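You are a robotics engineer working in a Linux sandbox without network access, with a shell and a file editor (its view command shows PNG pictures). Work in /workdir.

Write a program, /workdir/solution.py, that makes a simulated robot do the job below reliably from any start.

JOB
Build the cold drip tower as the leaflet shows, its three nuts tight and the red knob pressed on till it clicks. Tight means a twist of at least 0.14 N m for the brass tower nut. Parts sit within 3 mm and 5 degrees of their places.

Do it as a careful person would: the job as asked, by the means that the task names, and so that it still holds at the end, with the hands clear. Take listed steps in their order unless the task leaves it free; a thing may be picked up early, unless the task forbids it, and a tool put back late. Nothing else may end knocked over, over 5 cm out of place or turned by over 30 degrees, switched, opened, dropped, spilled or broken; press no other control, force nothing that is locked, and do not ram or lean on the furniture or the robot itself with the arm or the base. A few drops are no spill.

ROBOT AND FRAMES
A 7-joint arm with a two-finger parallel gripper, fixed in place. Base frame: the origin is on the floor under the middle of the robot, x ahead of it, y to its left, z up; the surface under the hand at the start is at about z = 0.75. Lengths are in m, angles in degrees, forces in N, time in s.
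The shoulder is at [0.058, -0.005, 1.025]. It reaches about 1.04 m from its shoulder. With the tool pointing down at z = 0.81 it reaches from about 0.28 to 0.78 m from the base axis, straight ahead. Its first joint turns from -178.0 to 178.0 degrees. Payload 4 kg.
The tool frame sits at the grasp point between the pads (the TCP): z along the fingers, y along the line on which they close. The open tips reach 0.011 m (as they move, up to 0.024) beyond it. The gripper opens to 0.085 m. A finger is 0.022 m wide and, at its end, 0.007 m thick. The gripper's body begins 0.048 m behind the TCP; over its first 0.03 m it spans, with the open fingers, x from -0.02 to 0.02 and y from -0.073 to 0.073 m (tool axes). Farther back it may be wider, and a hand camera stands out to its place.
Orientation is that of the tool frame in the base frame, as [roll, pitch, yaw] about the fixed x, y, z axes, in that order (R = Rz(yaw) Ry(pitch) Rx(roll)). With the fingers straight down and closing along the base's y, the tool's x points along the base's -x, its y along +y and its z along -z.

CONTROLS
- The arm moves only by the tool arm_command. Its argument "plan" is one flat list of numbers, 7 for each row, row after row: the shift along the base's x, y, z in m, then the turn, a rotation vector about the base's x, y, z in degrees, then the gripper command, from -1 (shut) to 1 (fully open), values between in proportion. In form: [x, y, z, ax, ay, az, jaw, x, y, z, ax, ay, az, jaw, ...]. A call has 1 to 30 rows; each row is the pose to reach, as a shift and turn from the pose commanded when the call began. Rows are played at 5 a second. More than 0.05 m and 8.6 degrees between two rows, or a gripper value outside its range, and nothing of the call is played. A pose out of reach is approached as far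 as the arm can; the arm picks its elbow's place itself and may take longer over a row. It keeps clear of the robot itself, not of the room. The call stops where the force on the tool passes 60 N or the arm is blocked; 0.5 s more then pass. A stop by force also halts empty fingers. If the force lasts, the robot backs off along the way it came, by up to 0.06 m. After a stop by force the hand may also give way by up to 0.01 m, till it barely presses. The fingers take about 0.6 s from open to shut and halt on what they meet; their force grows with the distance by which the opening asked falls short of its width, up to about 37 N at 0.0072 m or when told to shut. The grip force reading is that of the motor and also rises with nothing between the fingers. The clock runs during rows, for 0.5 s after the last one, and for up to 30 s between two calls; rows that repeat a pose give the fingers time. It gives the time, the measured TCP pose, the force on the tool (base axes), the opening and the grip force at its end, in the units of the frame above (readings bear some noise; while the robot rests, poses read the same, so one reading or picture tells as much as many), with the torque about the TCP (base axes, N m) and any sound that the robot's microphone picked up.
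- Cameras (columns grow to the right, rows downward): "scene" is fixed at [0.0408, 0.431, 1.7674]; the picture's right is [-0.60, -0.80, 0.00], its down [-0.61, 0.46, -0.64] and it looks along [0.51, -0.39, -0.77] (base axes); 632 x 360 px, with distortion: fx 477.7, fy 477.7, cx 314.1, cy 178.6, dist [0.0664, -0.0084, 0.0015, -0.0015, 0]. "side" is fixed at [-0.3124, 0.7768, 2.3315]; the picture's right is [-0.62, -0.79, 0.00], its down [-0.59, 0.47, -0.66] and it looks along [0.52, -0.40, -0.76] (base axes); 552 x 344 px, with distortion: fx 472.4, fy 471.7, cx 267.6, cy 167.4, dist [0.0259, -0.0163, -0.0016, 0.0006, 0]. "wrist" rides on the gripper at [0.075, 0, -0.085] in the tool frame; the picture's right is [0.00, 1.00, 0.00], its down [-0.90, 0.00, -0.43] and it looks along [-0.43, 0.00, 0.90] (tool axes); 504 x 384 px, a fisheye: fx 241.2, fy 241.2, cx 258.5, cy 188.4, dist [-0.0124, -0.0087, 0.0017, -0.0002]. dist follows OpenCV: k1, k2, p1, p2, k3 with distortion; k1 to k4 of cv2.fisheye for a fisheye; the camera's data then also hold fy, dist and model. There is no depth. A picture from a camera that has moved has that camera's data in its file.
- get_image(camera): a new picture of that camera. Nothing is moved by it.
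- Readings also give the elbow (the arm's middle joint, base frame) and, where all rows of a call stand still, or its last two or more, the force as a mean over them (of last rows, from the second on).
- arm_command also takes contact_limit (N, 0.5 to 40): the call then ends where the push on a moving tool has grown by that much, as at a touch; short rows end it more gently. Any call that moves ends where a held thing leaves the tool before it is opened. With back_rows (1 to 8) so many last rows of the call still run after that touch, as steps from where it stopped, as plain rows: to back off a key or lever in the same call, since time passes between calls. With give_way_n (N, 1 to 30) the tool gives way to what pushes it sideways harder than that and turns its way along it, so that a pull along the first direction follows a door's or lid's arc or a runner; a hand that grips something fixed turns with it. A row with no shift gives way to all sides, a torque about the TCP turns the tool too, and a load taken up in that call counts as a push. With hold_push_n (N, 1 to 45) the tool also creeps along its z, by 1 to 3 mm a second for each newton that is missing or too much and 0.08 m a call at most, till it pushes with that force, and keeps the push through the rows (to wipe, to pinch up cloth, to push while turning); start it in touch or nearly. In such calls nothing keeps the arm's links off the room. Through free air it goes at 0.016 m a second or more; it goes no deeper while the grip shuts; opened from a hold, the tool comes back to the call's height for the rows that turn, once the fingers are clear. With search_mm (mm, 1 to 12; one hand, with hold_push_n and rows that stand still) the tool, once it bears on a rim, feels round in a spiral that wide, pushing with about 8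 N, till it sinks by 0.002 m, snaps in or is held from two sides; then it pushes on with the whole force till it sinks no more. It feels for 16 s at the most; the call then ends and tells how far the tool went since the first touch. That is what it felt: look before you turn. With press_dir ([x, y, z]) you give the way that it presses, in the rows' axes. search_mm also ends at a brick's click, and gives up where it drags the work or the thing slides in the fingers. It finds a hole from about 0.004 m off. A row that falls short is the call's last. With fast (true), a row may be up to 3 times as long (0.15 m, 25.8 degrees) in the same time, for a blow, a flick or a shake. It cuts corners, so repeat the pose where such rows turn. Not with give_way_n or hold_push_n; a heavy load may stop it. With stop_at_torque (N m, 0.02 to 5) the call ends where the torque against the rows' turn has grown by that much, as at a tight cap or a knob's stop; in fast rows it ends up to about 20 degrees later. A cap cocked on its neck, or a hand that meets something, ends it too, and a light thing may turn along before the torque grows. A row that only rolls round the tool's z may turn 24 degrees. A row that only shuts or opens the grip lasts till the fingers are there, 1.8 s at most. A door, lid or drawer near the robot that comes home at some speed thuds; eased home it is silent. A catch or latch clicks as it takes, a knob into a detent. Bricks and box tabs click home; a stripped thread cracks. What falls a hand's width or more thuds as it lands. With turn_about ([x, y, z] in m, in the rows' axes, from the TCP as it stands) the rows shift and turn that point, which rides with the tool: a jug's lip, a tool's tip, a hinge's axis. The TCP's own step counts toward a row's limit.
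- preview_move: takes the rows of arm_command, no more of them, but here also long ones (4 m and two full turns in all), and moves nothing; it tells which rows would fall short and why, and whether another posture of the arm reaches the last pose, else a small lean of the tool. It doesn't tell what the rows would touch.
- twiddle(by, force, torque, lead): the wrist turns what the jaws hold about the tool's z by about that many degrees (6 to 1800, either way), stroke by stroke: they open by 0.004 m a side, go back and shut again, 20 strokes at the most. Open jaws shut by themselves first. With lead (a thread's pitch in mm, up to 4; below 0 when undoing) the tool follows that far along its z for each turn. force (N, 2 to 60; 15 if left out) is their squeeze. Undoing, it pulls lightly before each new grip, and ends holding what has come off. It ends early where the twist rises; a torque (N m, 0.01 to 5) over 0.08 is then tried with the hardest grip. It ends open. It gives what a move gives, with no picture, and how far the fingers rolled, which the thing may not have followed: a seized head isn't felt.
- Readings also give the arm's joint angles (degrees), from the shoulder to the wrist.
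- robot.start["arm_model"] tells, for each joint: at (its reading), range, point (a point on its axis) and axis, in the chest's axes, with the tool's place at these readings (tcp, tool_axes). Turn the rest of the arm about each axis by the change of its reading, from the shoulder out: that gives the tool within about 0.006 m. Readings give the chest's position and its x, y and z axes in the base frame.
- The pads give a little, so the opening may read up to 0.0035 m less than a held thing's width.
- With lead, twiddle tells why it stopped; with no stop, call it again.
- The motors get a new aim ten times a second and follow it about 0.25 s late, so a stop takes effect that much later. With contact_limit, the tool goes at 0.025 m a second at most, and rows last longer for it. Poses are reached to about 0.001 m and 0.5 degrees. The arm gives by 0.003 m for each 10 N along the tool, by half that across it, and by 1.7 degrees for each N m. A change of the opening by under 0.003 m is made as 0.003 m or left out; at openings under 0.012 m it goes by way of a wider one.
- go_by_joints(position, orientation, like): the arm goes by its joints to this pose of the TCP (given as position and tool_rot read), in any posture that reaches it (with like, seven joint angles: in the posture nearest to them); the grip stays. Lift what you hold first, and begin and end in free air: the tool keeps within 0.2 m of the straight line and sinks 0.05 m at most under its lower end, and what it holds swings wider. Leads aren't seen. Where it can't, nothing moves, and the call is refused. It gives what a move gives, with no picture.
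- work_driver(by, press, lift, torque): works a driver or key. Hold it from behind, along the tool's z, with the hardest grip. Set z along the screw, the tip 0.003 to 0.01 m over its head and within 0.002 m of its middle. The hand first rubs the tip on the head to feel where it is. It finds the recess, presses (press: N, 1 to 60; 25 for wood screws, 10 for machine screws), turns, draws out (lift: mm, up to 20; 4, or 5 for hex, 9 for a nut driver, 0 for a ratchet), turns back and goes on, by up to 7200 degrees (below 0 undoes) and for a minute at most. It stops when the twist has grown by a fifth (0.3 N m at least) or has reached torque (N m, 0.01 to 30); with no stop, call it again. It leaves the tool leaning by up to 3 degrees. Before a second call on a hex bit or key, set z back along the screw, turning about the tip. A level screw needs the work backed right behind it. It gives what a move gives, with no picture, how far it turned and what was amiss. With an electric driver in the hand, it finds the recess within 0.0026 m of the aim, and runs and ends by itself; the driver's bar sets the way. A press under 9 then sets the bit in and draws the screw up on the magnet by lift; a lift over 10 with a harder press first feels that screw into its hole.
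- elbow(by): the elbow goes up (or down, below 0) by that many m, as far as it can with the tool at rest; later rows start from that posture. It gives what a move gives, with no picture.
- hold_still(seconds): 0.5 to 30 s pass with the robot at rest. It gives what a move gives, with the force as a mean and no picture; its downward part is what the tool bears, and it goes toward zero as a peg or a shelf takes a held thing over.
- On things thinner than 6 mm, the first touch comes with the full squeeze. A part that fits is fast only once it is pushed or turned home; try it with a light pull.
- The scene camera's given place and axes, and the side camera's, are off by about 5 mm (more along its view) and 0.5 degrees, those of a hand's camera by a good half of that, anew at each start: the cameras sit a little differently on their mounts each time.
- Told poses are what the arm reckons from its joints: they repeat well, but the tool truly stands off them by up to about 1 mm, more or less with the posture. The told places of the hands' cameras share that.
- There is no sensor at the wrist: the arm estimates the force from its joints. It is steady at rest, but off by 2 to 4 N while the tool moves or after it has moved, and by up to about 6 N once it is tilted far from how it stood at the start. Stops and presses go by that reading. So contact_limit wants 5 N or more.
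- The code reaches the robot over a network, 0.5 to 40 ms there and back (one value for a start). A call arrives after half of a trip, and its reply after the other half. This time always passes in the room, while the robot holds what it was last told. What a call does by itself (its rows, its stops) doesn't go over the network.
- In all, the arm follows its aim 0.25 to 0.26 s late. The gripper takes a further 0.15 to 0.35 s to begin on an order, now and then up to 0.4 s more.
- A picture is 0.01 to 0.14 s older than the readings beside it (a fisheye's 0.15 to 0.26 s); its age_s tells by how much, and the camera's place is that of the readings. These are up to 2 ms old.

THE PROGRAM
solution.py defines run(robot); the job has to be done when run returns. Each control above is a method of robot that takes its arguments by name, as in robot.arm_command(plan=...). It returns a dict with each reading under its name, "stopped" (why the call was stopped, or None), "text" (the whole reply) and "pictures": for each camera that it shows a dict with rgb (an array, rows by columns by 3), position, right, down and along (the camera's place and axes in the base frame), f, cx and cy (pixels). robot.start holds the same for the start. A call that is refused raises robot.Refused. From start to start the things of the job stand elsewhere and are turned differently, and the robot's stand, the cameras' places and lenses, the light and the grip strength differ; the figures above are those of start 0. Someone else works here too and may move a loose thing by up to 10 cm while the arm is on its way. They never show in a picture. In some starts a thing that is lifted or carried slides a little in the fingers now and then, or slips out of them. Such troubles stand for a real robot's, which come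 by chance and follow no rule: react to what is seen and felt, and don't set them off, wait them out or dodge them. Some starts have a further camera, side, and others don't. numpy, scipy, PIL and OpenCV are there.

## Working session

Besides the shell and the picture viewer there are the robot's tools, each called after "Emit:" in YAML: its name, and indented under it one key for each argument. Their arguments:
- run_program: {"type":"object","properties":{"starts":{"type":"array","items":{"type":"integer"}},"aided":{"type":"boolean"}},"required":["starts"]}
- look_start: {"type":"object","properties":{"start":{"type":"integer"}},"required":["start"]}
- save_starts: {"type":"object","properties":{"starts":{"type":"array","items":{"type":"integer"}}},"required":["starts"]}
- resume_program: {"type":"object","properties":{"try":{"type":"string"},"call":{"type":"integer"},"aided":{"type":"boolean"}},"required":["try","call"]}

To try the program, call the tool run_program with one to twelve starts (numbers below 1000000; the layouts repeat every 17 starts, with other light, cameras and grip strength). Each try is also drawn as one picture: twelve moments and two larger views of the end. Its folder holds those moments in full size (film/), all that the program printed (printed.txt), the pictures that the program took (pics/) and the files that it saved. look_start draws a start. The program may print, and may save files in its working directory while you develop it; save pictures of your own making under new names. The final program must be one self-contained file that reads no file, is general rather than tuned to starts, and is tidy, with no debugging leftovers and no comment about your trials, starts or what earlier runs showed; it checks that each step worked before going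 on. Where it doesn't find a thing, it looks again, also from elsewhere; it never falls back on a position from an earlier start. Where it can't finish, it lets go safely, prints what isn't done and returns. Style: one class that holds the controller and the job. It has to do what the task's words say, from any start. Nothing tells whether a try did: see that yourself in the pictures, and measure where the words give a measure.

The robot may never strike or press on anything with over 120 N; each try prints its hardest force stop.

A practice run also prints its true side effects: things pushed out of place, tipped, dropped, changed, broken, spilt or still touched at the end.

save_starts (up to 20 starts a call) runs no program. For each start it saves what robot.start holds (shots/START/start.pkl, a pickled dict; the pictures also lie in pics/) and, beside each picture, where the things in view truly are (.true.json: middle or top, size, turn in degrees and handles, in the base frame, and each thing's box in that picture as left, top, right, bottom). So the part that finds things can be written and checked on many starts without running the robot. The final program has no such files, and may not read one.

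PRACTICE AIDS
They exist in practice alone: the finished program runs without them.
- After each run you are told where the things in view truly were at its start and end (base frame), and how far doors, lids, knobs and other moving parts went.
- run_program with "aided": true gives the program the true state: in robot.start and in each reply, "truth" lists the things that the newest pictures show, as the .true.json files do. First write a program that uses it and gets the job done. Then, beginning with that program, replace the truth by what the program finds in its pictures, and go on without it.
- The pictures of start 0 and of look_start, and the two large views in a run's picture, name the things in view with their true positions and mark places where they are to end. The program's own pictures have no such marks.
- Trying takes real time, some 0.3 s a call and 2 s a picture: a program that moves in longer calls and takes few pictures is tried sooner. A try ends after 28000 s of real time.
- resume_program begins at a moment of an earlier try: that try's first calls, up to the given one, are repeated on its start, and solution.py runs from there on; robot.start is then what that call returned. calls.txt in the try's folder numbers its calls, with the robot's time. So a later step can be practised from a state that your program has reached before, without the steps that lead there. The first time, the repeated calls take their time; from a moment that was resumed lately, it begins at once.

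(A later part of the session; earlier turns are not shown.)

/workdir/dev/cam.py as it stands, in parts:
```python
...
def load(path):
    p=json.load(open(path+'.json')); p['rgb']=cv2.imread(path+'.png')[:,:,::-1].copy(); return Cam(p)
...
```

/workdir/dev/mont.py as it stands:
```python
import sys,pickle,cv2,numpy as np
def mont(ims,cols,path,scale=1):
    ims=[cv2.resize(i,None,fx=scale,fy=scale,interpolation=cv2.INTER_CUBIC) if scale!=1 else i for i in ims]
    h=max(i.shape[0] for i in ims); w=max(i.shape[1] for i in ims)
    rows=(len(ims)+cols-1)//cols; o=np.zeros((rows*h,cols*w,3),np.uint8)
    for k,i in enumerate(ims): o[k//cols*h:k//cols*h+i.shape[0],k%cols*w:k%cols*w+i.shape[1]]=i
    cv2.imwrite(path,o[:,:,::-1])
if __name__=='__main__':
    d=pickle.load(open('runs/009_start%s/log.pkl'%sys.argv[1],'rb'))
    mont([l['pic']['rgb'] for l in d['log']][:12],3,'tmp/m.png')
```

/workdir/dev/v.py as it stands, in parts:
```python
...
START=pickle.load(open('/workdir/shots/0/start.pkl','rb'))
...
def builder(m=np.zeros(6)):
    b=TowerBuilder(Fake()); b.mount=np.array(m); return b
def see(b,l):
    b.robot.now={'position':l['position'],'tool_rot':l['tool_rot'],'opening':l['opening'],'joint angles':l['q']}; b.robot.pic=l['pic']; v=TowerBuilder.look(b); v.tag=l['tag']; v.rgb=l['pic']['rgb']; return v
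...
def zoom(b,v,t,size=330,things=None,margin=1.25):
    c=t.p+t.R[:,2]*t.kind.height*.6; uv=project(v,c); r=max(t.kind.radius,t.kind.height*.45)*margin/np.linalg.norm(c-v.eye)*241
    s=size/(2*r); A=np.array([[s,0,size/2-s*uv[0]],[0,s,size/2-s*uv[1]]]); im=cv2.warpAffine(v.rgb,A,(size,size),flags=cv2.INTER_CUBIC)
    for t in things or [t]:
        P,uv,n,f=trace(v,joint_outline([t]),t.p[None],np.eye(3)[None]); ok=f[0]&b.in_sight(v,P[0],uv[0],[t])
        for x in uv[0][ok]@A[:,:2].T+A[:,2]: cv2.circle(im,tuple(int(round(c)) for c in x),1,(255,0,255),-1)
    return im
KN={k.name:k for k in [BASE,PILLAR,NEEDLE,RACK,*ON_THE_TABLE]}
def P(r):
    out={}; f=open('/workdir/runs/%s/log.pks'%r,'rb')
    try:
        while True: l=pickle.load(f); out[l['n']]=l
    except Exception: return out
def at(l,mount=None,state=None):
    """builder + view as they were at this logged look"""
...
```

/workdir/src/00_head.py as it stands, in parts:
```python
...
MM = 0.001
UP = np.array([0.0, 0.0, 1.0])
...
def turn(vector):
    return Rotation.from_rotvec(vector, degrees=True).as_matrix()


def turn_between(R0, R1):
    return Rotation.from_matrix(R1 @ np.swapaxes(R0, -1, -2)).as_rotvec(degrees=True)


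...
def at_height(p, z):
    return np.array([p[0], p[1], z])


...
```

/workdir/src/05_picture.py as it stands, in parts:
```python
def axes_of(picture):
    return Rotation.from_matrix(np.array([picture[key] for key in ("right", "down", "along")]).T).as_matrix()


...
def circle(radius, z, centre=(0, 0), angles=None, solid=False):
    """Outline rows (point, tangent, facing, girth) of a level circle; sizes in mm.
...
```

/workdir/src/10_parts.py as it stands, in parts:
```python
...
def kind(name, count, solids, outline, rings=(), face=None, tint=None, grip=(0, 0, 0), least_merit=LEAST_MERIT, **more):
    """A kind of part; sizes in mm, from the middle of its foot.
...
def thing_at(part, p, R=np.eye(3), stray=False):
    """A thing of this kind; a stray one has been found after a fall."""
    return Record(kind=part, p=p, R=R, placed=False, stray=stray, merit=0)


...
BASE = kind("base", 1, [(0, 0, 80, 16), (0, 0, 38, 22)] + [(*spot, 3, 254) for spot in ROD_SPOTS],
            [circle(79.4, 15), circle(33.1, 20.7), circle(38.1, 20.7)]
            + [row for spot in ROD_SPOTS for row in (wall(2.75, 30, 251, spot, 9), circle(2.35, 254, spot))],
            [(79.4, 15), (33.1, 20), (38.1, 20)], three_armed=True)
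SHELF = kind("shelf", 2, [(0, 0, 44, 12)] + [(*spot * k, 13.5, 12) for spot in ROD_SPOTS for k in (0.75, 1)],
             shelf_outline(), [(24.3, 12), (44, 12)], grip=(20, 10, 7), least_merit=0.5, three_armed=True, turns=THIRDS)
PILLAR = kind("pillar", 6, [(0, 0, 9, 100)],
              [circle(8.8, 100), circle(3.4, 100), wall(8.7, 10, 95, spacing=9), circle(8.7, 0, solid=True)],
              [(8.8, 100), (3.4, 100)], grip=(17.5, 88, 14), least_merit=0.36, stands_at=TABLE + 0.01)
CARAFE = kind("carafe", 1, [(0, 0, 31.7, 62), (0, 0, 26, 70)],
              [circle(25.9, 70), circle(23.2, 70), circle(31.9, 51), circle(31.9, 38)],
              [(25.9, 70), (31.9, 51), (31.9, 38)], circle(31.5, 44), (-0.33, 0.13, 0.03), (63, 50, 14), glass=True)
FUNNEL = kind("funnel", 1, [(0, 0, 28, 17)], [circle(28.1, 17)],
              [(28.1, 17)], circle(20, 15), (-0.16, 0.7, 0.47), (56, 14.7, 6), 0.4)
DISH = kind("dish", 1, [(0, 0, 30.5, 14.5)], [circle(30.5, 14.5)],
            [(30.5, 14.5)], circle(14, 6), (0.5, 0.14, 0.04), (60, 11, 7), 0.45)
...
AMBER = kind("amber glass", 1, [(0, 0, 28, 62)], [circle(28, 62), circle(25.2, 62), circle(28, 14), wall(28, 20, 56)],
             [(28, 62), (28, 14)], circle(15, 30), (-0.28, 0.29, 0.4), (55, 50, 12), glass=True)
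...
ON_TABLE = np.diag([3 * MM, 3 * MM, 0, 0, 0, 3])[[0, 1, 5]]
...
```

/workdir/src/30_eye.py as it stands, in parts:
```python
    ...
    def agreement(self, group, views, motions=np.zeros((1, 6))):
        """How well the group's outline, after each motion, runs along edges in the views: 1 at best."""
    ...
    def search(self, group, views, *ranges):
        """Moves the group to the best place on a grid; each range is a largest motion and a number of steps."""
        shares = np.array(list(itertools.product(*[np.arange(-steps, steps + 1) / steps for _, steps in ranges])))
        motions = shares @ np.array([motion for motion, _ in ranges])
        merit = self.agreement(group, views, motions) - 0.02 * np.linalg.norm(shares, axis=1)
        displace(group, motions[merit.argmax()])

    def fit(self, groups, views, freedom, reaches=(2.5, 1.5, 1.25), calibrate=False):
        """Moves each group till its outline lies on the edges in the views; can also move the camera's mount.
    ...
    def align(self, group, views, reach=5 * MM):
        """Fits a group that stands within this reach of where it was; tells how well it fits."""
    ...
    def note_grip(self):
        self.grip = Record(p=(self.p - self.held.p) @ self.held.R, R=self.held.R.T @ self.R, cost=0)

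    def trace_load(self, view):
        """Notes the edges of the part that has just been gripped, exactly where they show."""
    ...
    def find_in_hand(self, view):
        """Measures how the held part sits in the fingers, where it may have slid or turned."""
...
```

View /workdir/tmp/ends.png

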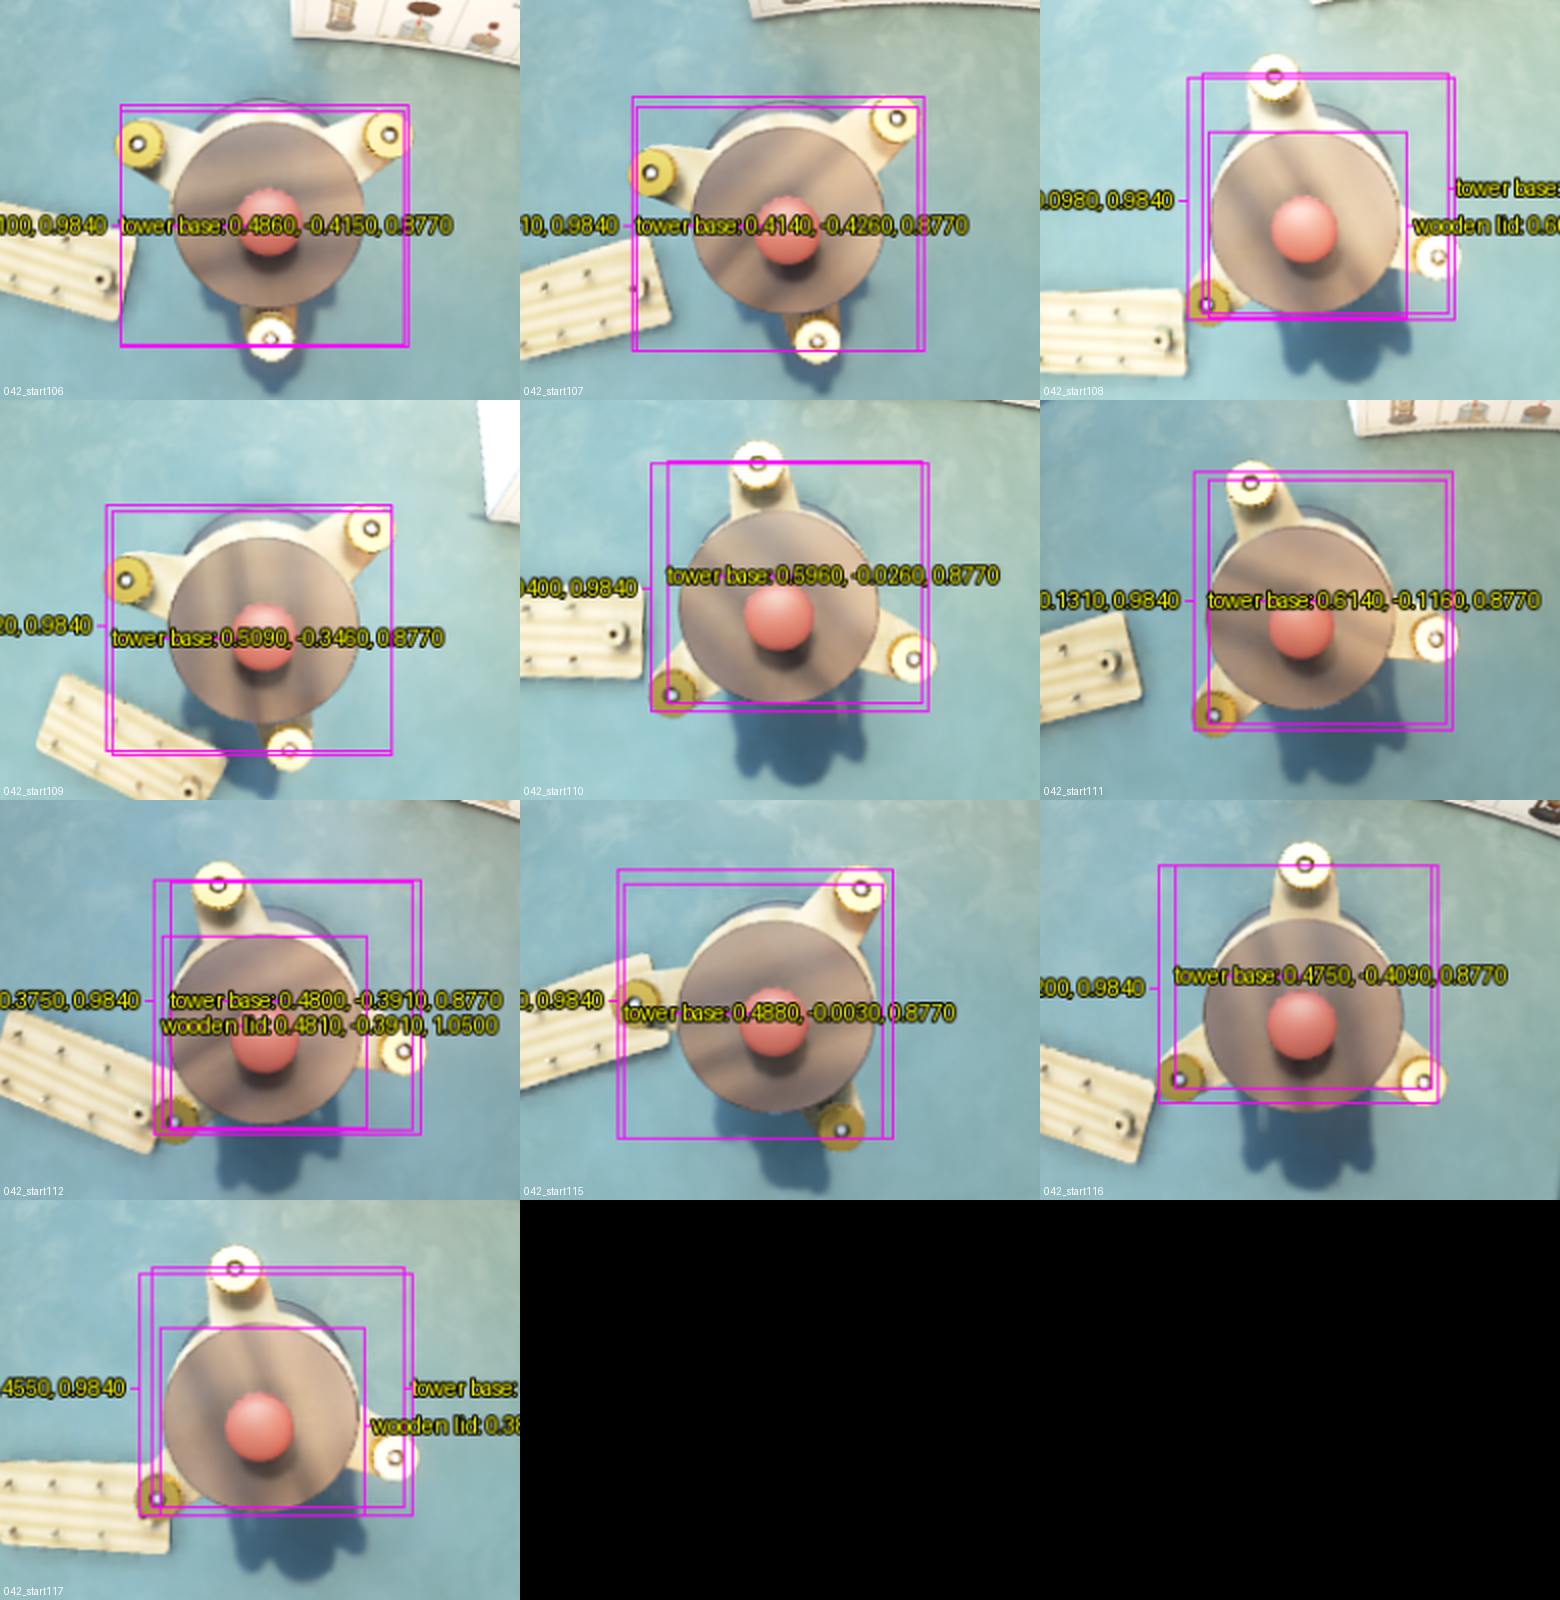

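```bash
cd /workdir && ls runs/042_start112/pics | wc -l; ls runs/042_start112/pics | sed -n '1,6p'; python3 - <<'E'
import json,glob,numpy as np
for f in sorted(glob.glob('/workdir/runs/042_start112/pics/*wrist.json')):
    d=json.load(open(f)); p=np.array(d['position'])
    print(f.split('/')[-1][:3],(p*1e3).round().astype(int),end=' | ')
print(d.keys())
E
```

```text
518
000_scene.json
000_scene.png
000_side.json
000_side.png
000_wrist.json
000_wrist.png
000 [ 211 -369 1106] | 005 [ -44 -388 1192] | 009 [ 163 -390 1192] | 013 [ 345 -285 1191] | 017 [ 448 -104 1192] | 021 [ 447  103 1192] | 027 [ 344  284 1192] | 031 [ 165  389 1192] | 036 [ 586  131 1192] | 040 [ 600  -57 1192] | 044 [ 547 -238 1192] | 048 [ 436 -391 1192] | 052 [ 281 -496 1192] | 056 [  98 -541 1191] | 060 [ -91 -520 1192] | 067 [ 503 -273  999] | 073 [ 670 -231  998] | 079 [573 -86 997] | 088 [ 442 -406  910] | 093 [ 441 -406  871] | 097 [ 441 -407  866] | 100 [ 492 -402 1222] | 101 [ 361 -638  909] | 102 [ 363 -638  870] | 102 [ 364 -638  866] | 103 [ 535 -444 1202] | 104 [ 492 -403 1222] | 104 [ 547 -105  910] | 113 [ 547 -105  910] | 121 [ 432 -378 1136] | 136 [ 362 -424 1174] | 140 [ 430 -350 1174] | 144 [ 500 -280 1173] | 152 [ 358 -560  946] | 156 [ 358 -562  890] | 161 [ 359 -562  886] | 166 [ 488 -470 1152] | 179 [ 492 -403 1151] | 187 [ 177 -709  903] | 191 [ 178 -708  863] | 195 [ 176 -708  860] | 201 [ 488 -472 1124] | 216 [ 492 -402 1151] | 225 [ 486 -154 1020] | 229 [ 487 -155  969] | 233 [ 486 -154  966] | 239 [ 544 -371 1222] | 252 [ 491 -402 1151] | 259 [ 524 -148 1019] | 263 [ 523 -148  969] | 267 [ 523 -147  964] | 272 [ 390 -411 1221] | 285 [ 492 -402 1152] | 292 [ 566 -138 1020] | 296 [ 566 -139  969] | 300 [ 564 -139  964] | 305 [ 432 -320 1221] | 318 [ 492 -403 1151] | 321 [ 492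 -403 1151] | 328 [784 -97 907] | 332 [784 -97 869] | 336 [785 -96 866] | 347 [  38 -421 1184] | 351 [ 249 -376 1186] | 355 [ 413 -229 1184] | 359 [ 481  -22 1184] | 363 [ 436  190 1184] | 367 [ 290  352 1185] | 371 [  83  422 1184] | 377 [ 614   88 1184] | 381 [ 611 -105 1184] | 385 [ 541 -289 1185] | 389 [ 414 -436 1184] | 393 [ 243 -531 1184] | 397 [  51 -562 1184] | 407 [673  12 908] | 411 [673  11 870] | 415 [673  12 865] | 422 [ 534 -454 1131] | 432 [ 492 -402 1152] | 439 [ 350 -765  960] | 443 [ 352 -765  912] | 447 [ 351 -764  908] | 452 [ 538 -417 1174] | 462 [ 536 -417 1022] | 472 [ 493 -402 1152] | 479 [ 411 -628  950] | 486 [-106 -355 1194] | 490 [  94 -391 1194] | 494 [ 285 -322 1194] | 498 [ 415 -167 1194] | 502 [ 451   34 1194] | 506 [ 382  225 1194] | 511 [ 227  355 1194] | 515 [ 588   67 1194] | 519 [ 579 -120 1194] | 523 [ 507 -291 1194] | 527 [ 381 -426 1194] | 531 [ 216 -510 1194] | 535 [  33 -532 1194] | 542 [ 249 -640  950] | 546 [ 249 -640  910] | 550 [ 249 -640  905] | 556 [ 550 -422 1172] | 569 [ 492 -402 1151] | 577 [ -32 -688  905] | 581 [ -32 -688  865] | 585 [ -32 -688  861] | 591 [ 550 -422 1127] | 600 [ 548 -422 1029] | 607 [ 492 -402 1150] | 614 [ 553 -258 1025] | 618 [ 553 -258  973] | 622 [ 551 -257  970] | 627 [ 555 -434 1226] | 639 [ 492 -403 1151] | 646 [ 600 -238 1025] | 650 [ 598 -238  974] | 654 [ 598 -238  969] | 659 [ 448 -447 1225] | 715 [ 491 -402 1151] | 722 [ 639 -221 1025] | 726 [ 638 -222  973] | 730 [ 638 -222  970] | 735 [ 495 -347 1226] | 744 [ 492 -402 1152] | 747 [ 492 -402 1152] | 753 [ 489 -436 1145] | 757 [ 496 -439 1057] | 761 [ 496 -441 1052] | 763 [ 496 -441 1052] | 771 [ 492 -402 1152] | 779 [ 842 -338  935] | 783 [ 841 -339  896] | 787 [ 843 -338  892] | 793 [ 522 -376 1158] | 801 [ 492 -402 1151] | 808 [ 191 -525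  909] | 812 [ 192 -526  870] | 816 [ 192 -525  866] | 822 [ 595 -464 1132] | 836 [ 491 -402 1152] | 844 [ 166 -621  910] | 848 [ 166 -622  869] | 852 [ 164 -621  866] | 858 [ 480 -485 1132] | 875 [ 493 -401 1151] | 882 [ 516 -151  910] | 886 [ 516 -151  870] | 890 [ 516 -151  866] | 895 [ 533 -378 1133] | 908 [ 492 -402 1152] | 915 [ 223 -806  983] | 919 [ 224 -806  933] | 923 [ 224 -806  928] | 929 [ 508 -418 1195] | 944 [ 492 -402 1195] | 951 [ 502 -287 1023] | 955 [ 500 -288  973] | 959 [ 501 -289  967] | 964 [ 525 -433 1265] | 972 [ 492 -402 1221] | 980 [ 292 -382  919] | 984 [ 294 -381  880] | 988 [ 293 -381  875] | 994 [ 523 -429 1212] | dict_keys(['position', 'right', 'down', 'along', 'f', 'cx', 'cy', 'fy', 'dist', 'model', 'age_s'])
```

```bash
cd /workdir && sed -n '589,609p;655,772p' runs/042_start112/calls.txt | awk '{printf "%s %s %s; ", $1,$2,substr($4,1,4)}'; python3 - <<'E'
import cv2,numpy as np
ns=[591,600,607,639,715,747,753,757,761,763,771,801]; out=[]
for n in ns:
    im=cv2.imread('/workdir/runs/042_start112/pics/%03d_wrist.png'%n)
    c={607:(252,130,55),639:(252,130,55),715:(252,130,55),747:(252,130,55),771:(252,130,55),801:(252,130,55),753:(252,160,55)}.get(n,(252,215,110))
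    x,y,r=c
    if r==55: y=100 if n!=753 else 150
    t=cv2.resize(im[y-r:y+r,x-r:x+r],(400,400),interpolation=cv2.INTER_CUBIC); cv2.putText(t,str(n),(5,20),0,.7,(0,255,255),2); out.append(t)
cv2.imwrite('/workdir/tmp/a.png',np.vstack([np.hstack(out[i:i+4]) for i in (0,4,8)]))
E
```

```text
589 1036.8 arm_; 590 1038.0 hold; 591 1038.3 get_; 592 1039.6 arm_; 593 1040.5 arm_; 594 1044.1 arm_; 595 1045.7 arm_; 596 1046.7 arm_; 597 1049.2 arm_; 598 1055.7 arm_; 599 1057.2 arm_; 600 1058.9 arm_; 601 1060.7 arm_; 602 1061.9 hold; 603 1062.1 get_; 604 1062.4 get_; 605 1064.7 arm_; 606 1068.0 arm_; 607 1068.9 arm_; 608 1069.1 get_; 609 1070.4 hold; 655 1131.1 arm_; 656 1132.7 arm_; 657 1133.7 arm_; 658 1135.5 arm_; 659 1136.5 arm_; 660 1138.4 arm_; 661 1139.3 arm_; 662 1141.4 arm_; 663 1142.3 arm_; 664 1144.1 arm_; 665 1145.2 arm_; 666 1146.7 arm_; 667 1148.3 arm_; 668 1150.4 arm_; 669 1151.5 arm_; 670 1153.0 arm_; 671 1154.7 arm_; 672 1156.3 arm_; 673 1161.8 arm_; 674 1163.6 arm_; 675 1165.3 arm_; 676 1168.3 arm_; 677 1169.5 hold; 678 1169.8 get_; 679 1170.1 get_; 680 1172.2 arm_; 681 1175.8 arm_; 682 1176.8 arm_; 683 1177.0 get_; 684 1178.5 hold; 685 1178.8 get_; 686 1180.5 arm_; 687 1183.1 arm_; 688 1184.3 hold; 689 1184.5 get_; 690 1185.6 arm_; 691 1187.3 arm_; 692 1188.5 hold; 693 1188.8 get_; 694 1190.8 arm_; 695 1194.2 arm_; 696 1195.2 arm_; 697 1196.4 hold; 698 1196.6 get_; 699 1198.0 arm_; 700 1198.9 arm_; 701 1202.4 arm_; 702 1208.7 arm_; 703 1210.6 arm_; 704 1212.3 arm_; 705 1214.4 arm_; 706 1215.6 hold; 707 1215.8 get_; 708 1216.1 get_; 709 1217.8 hold; 710 1217.9 get_; 711 1219.9 arm_; 712 1222.0 arm_; 713 1222.9 arm_; 714 1223.1 get_; 715 1224.4 hold; 716 1224.6 get_; 717 1225.6 arm_; 718 1230.3 arm_; 719 1231.5 hold; 720 1231.7 get_; 721 1232.8 arm_; 722 1235.5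 arm_; 723 1236.7 hold; 724 1236.9 get_; 725 1238.3 hold; 726 1238.5 get_; 727 1239.6 arm_; 728 1240.6 arm_; 729 1241.5 arm_; 730 1243.0 arm_; 731 1244.9 arm_; 732 1247.1 arm_; 733 1248.3 hold; 734 1248.5 get_; 735 1248.9 get_; 736 1251.2 arm_; 737 1254.3 arm_; 738 1256.9 arm_; 739 1257.8 arm_; 740 1258.0 get_; 741 1259.4 hold; 742 1259.6 get_; 743 1261.0 arm_; 744 1262.9 arm_; 745 1264.1 hold; 746 1264.4 get_; 747 1265.5 arm_; 748 1267.0 arm_; 749 1268.3 hold; 750 1268.5 get_; 751 1270.0 arm_; 752 1272.9 arm_; 753 1275.4 arm_; 754 1276.3 arm_; 755 1277.5 hold; 756 1277.8 get_; 757 1278.9 arm_; 758 1280.2 arm_; 759 1284.7 arm_; 760 1286.3 arm_; 761 1287.7 arm_; 762 1290.0 arm_; 763 1291.2 hold; 764 1291.4 get_; 765 1291.8 get_; 766 1294.2 arm_; 767 1298.2 arm_; 768 1299.1 arm_; 769 1299.3 get_; 770 1300.6 hold; 771 1300.8 get_; 772 1301.9 arm_; 
```

View /workdir/tmp/a.png

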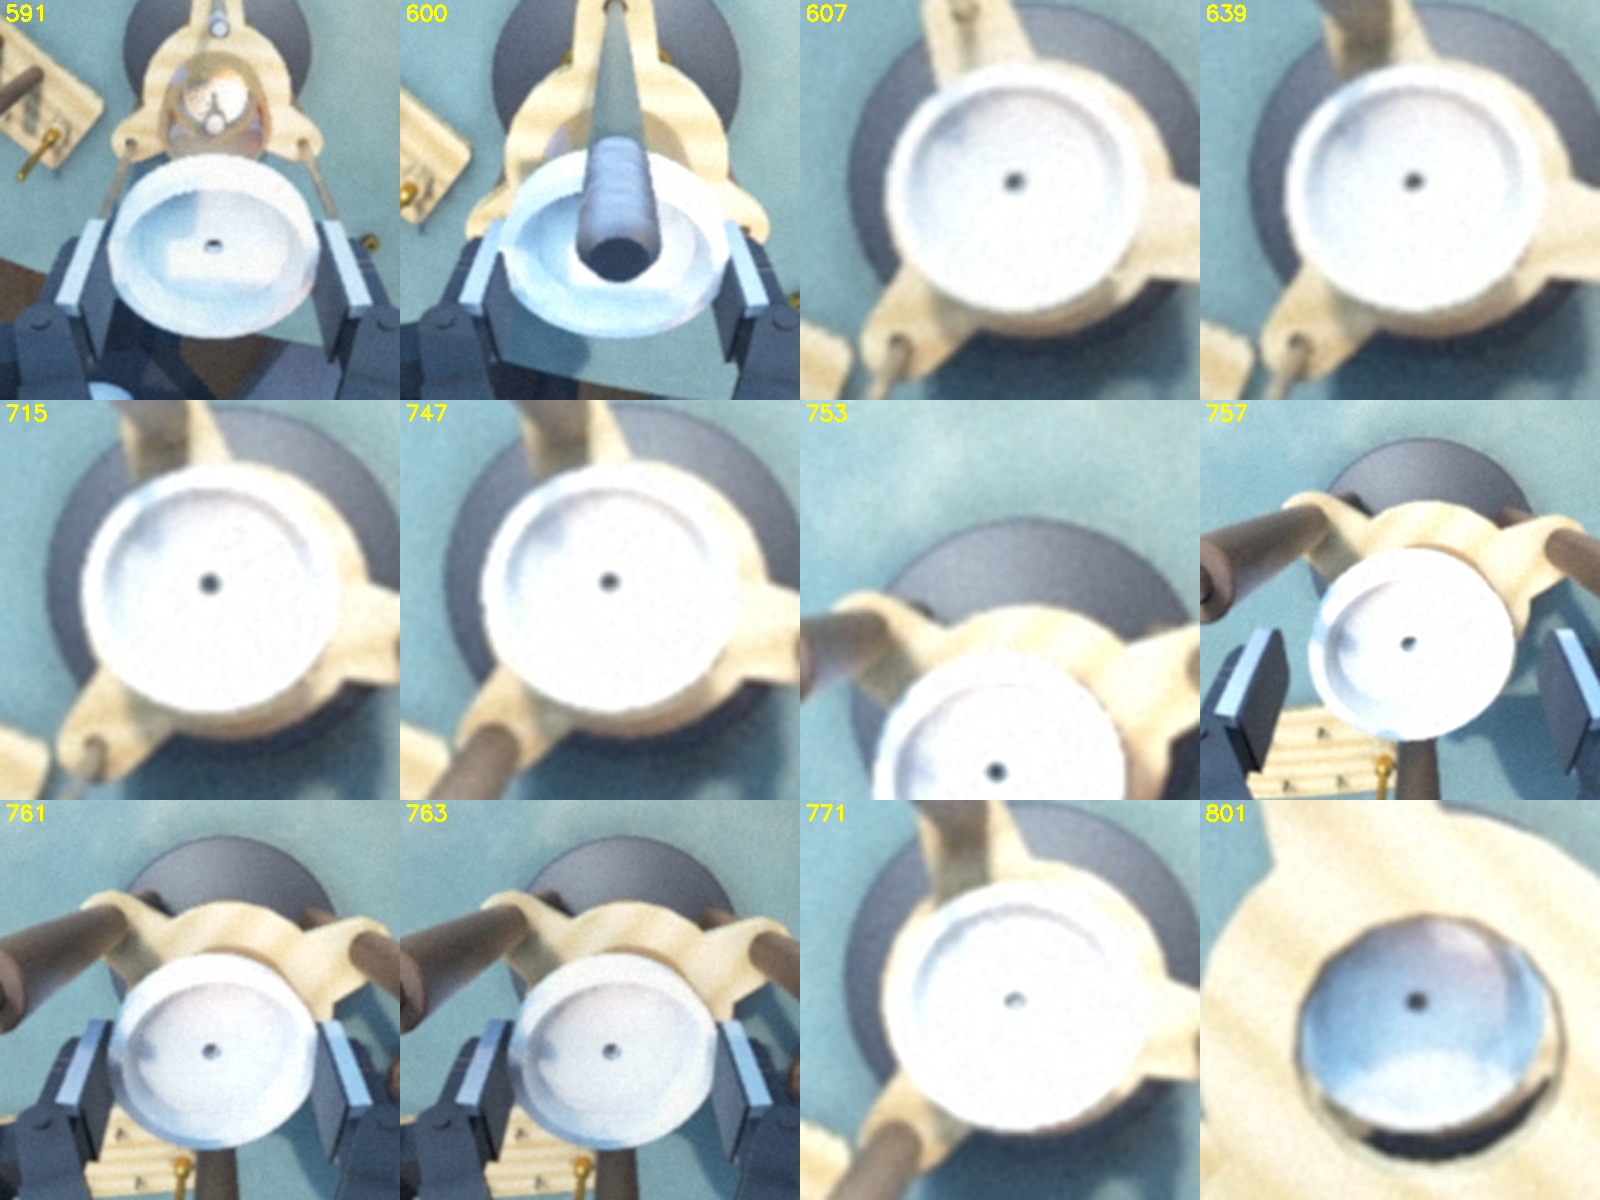

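```bash
cd /workdir && cat >> dev/v.py <<'E'
def pic(run,n,opening=.07):
    """a log-like entry from a plain run's saved wrist picture"""
    import json
    d=json.load(open('/workdir/runs/%s/pics/%03d_wrist.json'%(run,n))); d['rgb']=cv2.imread('/workdir/runs/%s/pics/%03d_wrist.png'%(run,n))[...,::-1].copy()
    d0=json.load(open('/workdir/start0/pics/000_wrist.json')); R0=Rotation.from_euler('xyz',START['tool_rot'],degrees=True).as_matrix()
    R=axes_of(d)@axes_of(d0).T@R0; p=np.array(d['position'])-R@R0.T@(np.array(d0['position'])-START['position'])
    return dict(position=p,tool_rot=Rotation.from_matrix(R).as_euler('xyz',degrees=True),opening=opening,q=[0]*7,pic=d,tag='')
def pics(run): return [int(f.split('/')[-1].split('_')[0]) for f in sorted(glob.glob('/workdir/runs/%s/pics/*wrist.json'%run))]
E
cat > dev/t79.py <<'E'
exec(open('/workdir/dev/v.py').read())
run='042_start112'; b=builder()
b.base=thing_at(BASE,np.array([.484,-.436,.75]),turn(UP*(-128+90))); b.base.placed=True; b.things=[b.base]
others=[thing_at(k,np.array([x,y,k.stands_at])) for k,x,y in [(CARAFE,.319,-.492),(FUNNEL,.164,-.629),(AMBER,.326,-.708),(DISH,.027,-.639),(PILLAR,.608,-.149),(PILLAR,.535,-.236),(PILLAR,.515,-.188),(PILLAR,.628,-.197)]]
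views=[see(b,pic(run,n,.085)) for n in pics(run)[1:18]]
for _ in range(2): b.fit([[b.base]]+[[t] for t in others],views,ON_TABLE,(6,4,3,2,1.5),calibrate=True)
print(b.mount*1e3)
b.base.p=np.array([.480,-.391,.75]); b.base.R=turn(UP*(-114+90))
out=[]
for n in (607,639,715,744,747,753,757,761,771):
    v=see(b,pic(run,n,.061 if n==761 else .07)); sh=thing_at(SHELF,at_height(b.base.p,.866),b.base.R); d=thing_at(DISH,at_height(b.base.p,.923)); b.things=[b.base,sh,d]
    b.align([sh],[v]); a=b.align([d],[v]); print(n,'%.2f'%a,(d.p-sh.p)[:2]*1e3,(sh.p-b.base.p)[:2]*1e3); out.append(zoom(b,v,d,330))
cv2.imwrite('/workdir/tmp/a.png',np.vstack([np.hstack(out[i:i+3]) for i in (0,3,6)])[...,::-1])
E
python3 dev/t79.py; grep -h " CENTRE " runs/04[01]_*/dev.txt | python3 -c "
import sys,re,collections,numpy as np
d=collections.defaultdict(list)
for l in sys.stdin:
    k=re.search(r'CENTRE ([a-z ]+) \[',l)[1]; v=[np.array(x.split(),float) for x in re.findall(r'\[([^]]*)\]',l)[:-1]]
    d[k].append('%.1f/%.1f>%.1f'%(np.hypot(*v[0][:2]),v[0][2],v[-1][2]))
for k in d: print(k,*d[k])"
```

```text
[  -0.09   -5.18   -0.33  -54.68 -138.96 -430.74]
607 0.52 [4.54 2.62] [0.34 0.35]
639 0.49 [3.54 1.85] [0.77 0.31]
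715 0.45 [2.6 1.3] [0.52 0.21]
744 0.51 [ 3.77 -7.14] [0.9  0.57]
747 0.44 [3.6  2.44] [0.86 0.39]
753 0.53 [ 7.14 -3.68] [0.45 0.29]
757 0.50 [ 5.53 -4.38] [0.4 0.3]
761 0.59 [ 4.63 -4.1 ] [0.59 0.09]
771 0.61 [3.35 0.26] [0.24 1.02]
carafe 0.7/0.1>1.1 1.6/-0.6>1.0 1.0/-0.1>1.2 1.3/0.2>1.0 1.5/0.3>1.0 1.5/0.2>0.7 0.1/-0.4>0.4 1.5/-0.4>0.6
funnel 1.9/0.8>1.6 1.3/0.3>1.1 1.1/-0.1>0.7 0.7/0.2>1.4 0.3/-0.7>0.2 0.4/0.0>1.3 0.9/-0.0>1.2 2.9/0.0>0.9 0.5/-0.1>0.8 1.8/0.0>1.0 0.1/-0.4>0.5 1.6/0.0>0.9
amber glass 0.1/0.1>0.5 0.6/0.0>0.7 1.9/0.5>2.4 1.4/0.8>2.2 0.9/0.3>0.9 0.5/-0.1>0.6 0.2/-0.6>-0.0 1.1/-0.4>0.6
dish 0.7/0.2>1.2 0.8/-0.3>0.4 1.7/-0.4>1.2 0.6/0.7>1.5 1.5/0.0>0.7 0.6/-0.5>0.3 0.8/0.0>0.8 0.7/0.0>0.8 3.9/0.1>1.0 0.8/0.0>0.9
blue glass 0.5/0.1>1.4 0.8/0.0>0.5 1.1/-0.2>0.5 0.6/-0.1>0.9 1.0/-3.0>-2.0 0.6/0.2>1.1 1.1/-0.1>0.3
lid 0.9/-0.9>-0.1 0.8/-1.0>-0.7 0.6/-0.8>0.0 0.1/-1.2>-0.3 1.0/-0.8>0.2 0.4/-0.9>0.1 0.7/-0.5>0.1
filter 1.3/0.3>1.2 1.4/-0.1>0.6 1.9/-0.3>0.4 0.9/-0.8>0.5
```

View /workdir/tmp/a.png

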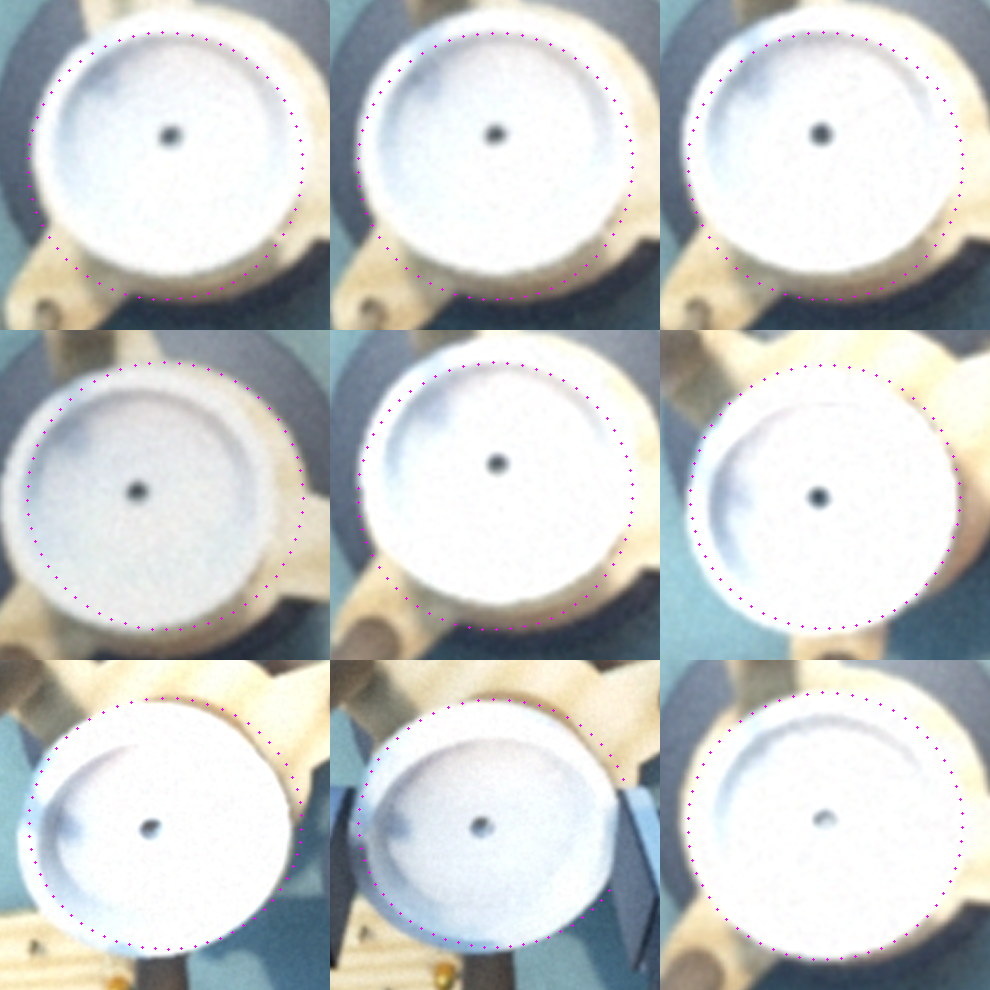

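```bash
cd /workdir && cat > dev/t80.py <<'E'
exec(open('/workdir/dev/t79.py').read().split('out=[]')[0])
out=[]
d=thing_at(DISH,np.array([.027,-.639,.75])); b.things=[b.base,d]
for n in (577,581):
    v=see(b,pic(run,n,.076)); print(n,b.align([d],[v]),d.p*1e3,b.p*1e3,b.now['tool_rot']); out.append(zoom(b,v,d,400))
v=see(b,pic(run,585,.060)); b.fit([[d]],[v],ON_TABLE/[2,2,1,1,1,1]); b.held=d; b.note_grip(); b.trace_load(v); print(d.p*1e3,b.p*1e3,len(b.traced)); out.append(zoom(b,v,d,400))
for n in (591,600):
    v=see(b,pic(run,n,.060)); p=d.p; R=d.R; a=b.agreement([d],[v]); b.find_in_hand(v); print(n,'tcp',b.p*1e3,b.now['tool_rot'],'foot',p*1e3,'moved',(d.p-p)*1e3,turn_between(R,d.R),a,b.agreement([d],[v])); out.append(zoom(b,v,d,400))
v=see(b,pic(run,591,.060)); b.held=None; am=thing_at(AMBER,at_height(b.base.p,.864)); b.things=[b.base,am]; out.append(zoom(b,v,am,400))
cv2.imwrite('/workdir/tmp/a.png',np.vstack([np.hstack(out[i:i+3]) for i in (0,3)])[...,::-1])
E
python3 dev/t80.py; python3 - <<'E'
import glob
fs=sorted(glob.glob('/workdir/runs/042_start112/pics/*.png'),key=lambda f:int(f.split('/')[-1].split('_')[0]))[3:]
calls=[l.split() for l in open('/workdir/runs/042_start112/calls.txt')]
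it=iter(fs); on=False
for i,c in enumerate(calls):
    t=next(it).split('/')[-1] if c[-1]=='get_image' else ''
    if t.startswith('591'): on=True
    if on: print(c[0],'%.1f'%(float(c[1])-float(calls[i-1][1])),c[-1],t)
    if t.startswith('607'): break
E
```

```text
[  -0.09   -5.18   -0.33  -54.68 -138.96 -430.74]
577 0.8957217666453894 [  26.31 -638.75  750.  ] [  25.62 -639.94  819.16] [ 179.71   -0.16 -140.27]
581 0.8951344823549071 [  26.56 -638.62  750.  ] [  26.09 -639.98  779.29] [ 179.87    0.17 -139.84]
[  26.69 -638.54  750.  ] [  25.96 -639.92  775.14] 45
591 tcp [ 482.36 -389.59 1041.27] [-179.84    0.23  -25.21] foot [ 480.82 -389.38 1016.13] moved [-0.    0.02  0.07] [0.01 0.03 0.  ] [0.56] [0.56]
600 tcp [ 480.58 -389.19  943.91] [-179.92    0.18  -25.58] foot [ 479.05 -388.99  918.83] moved [0.01 0.01 0.04] [0.02 0.04 0.  ] [0.33] [0.33]
555 0.2 get_image 591_wrist.png
556 1.1 arm_command 
557 4.4 arm_command 
558 2.1 arm_command 
559 1.6 arm_command 
560 1.5 arm_command 
561 5.6 arm_command 
562 1.0 arm_command 
563 1.3 hold_still 
564 0.2 get_image 600_wrist.png
565 1.1 arm_command 
566 0.9 arm_command 
567 1.5 arm_command 
568 2.2 arm_command 
569 1.3 arm_command 
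570 1.3 hold_still 
571 0.2 get_image 607_wrist.png
```

View /workdir/tmp/a.png

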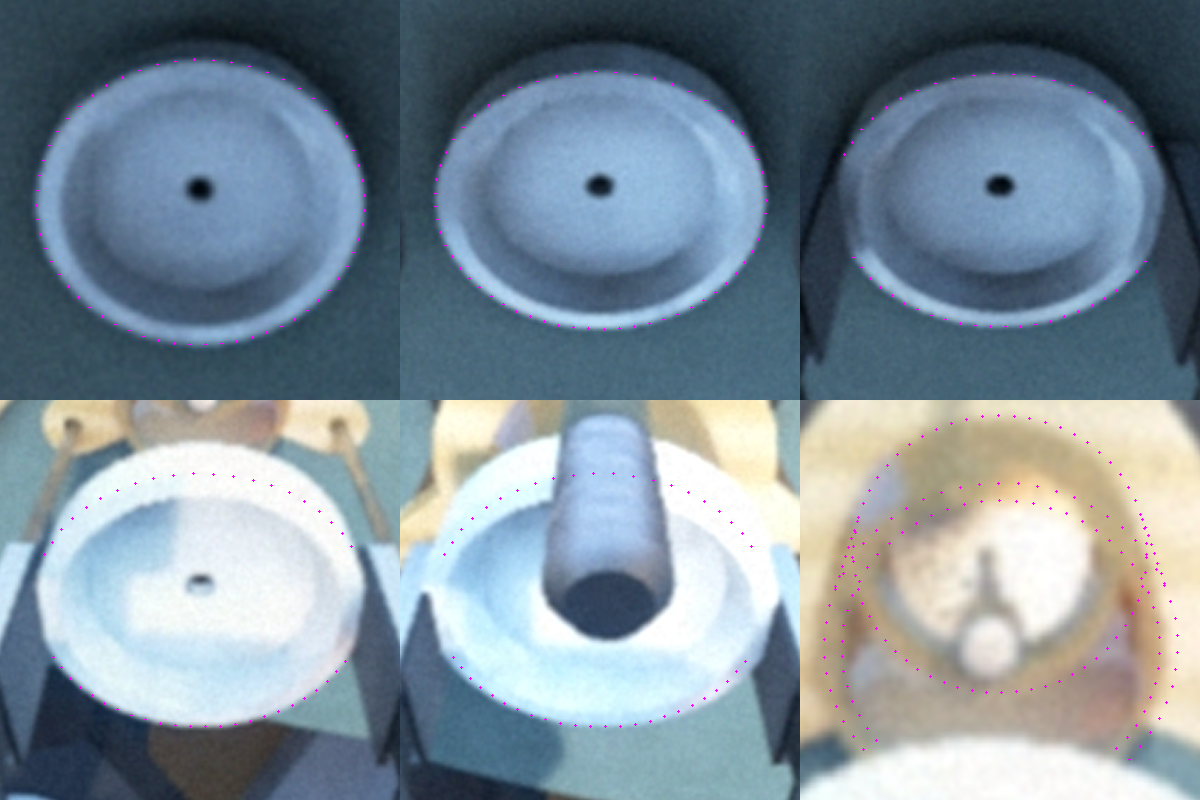

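```bash
cd /workdir && cat > dev/t81.py <<'E'
exec(open('/workdir/dev/v.py').read())
S={'dish':[],'funnel':[]}
for run in ('041_start10','041_start54','041_start64','041_start104','040_start102'):
    lg=P(run)
    for n,l in lg.items():
        h=[x[0] for x in l['things'] if x[4]]
        if l['tag']=='lifted' and h[0] in S:
            for m in (n-3,n-2):
                b,v=at(lg[m]); t=[t for t in b.things if t.kind.name==h[0]][0]; b.align([t],[v]); S[h[0]].append((b,v,t))
out=[]
for k in S:
    res=[]
    for r in np.arange(1.8,4.6,.2):
        for z in np.arange(0,12,.5):
            K=Record(**{**vars(KN[k]),'outline':circle(r,z)})
            a=0
            for b,v,t in S[k]: b.things=[]; a+=b.agreement([thing_at(K,t.p,t.R)],[v])[0]
            res.append((a/len(S[k]),r,z))
    print(k,np.array(sorted(res)[-5:]))
    res=[]
    for r in np.arange(22,29,.25):
        K=Record(**{**vars(KN[k]),'outline':circle(r,KN[k].height/MM)}); res.append((np.mean([b.agreement([thing_at(K,t.p,t.R)],[v])[0] for b,v,t in S[k]]),r))
    print(np.array(sorted(res)[-3:]))
    out.append(np.hstack([zoom(b,v,t,300) for b,v,t in S[k][:4]]))
cv2.imwrite('/workdir/tmp/a.png',np.vstack(out)[...,::-1])
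E
python3 dev/t81.py
```

```text
dish [[0.65 3.   4.5 ]
 [0.66 2.6  4.  ]
 [0.66 3.2  4.  ]
 [0.66 2.8  4.  ]
 [0.66 3.   4.  ]]
[[ 0.66 25.5 ]
 [ 0.68 25.75]
 [ 0.68 26.  ]]
funnel [[0.56 4.   4.  ]
 [0.57 4.   5.  ]
 [0.57 3.8  4.5 ]
 [0.57 4.2  4.5 ]
 [0.58 4.   4.5 ]]
[[ 0.79 27.75]
 [ 0.8  28.25]
 [ 0.8  28.  ]]
```

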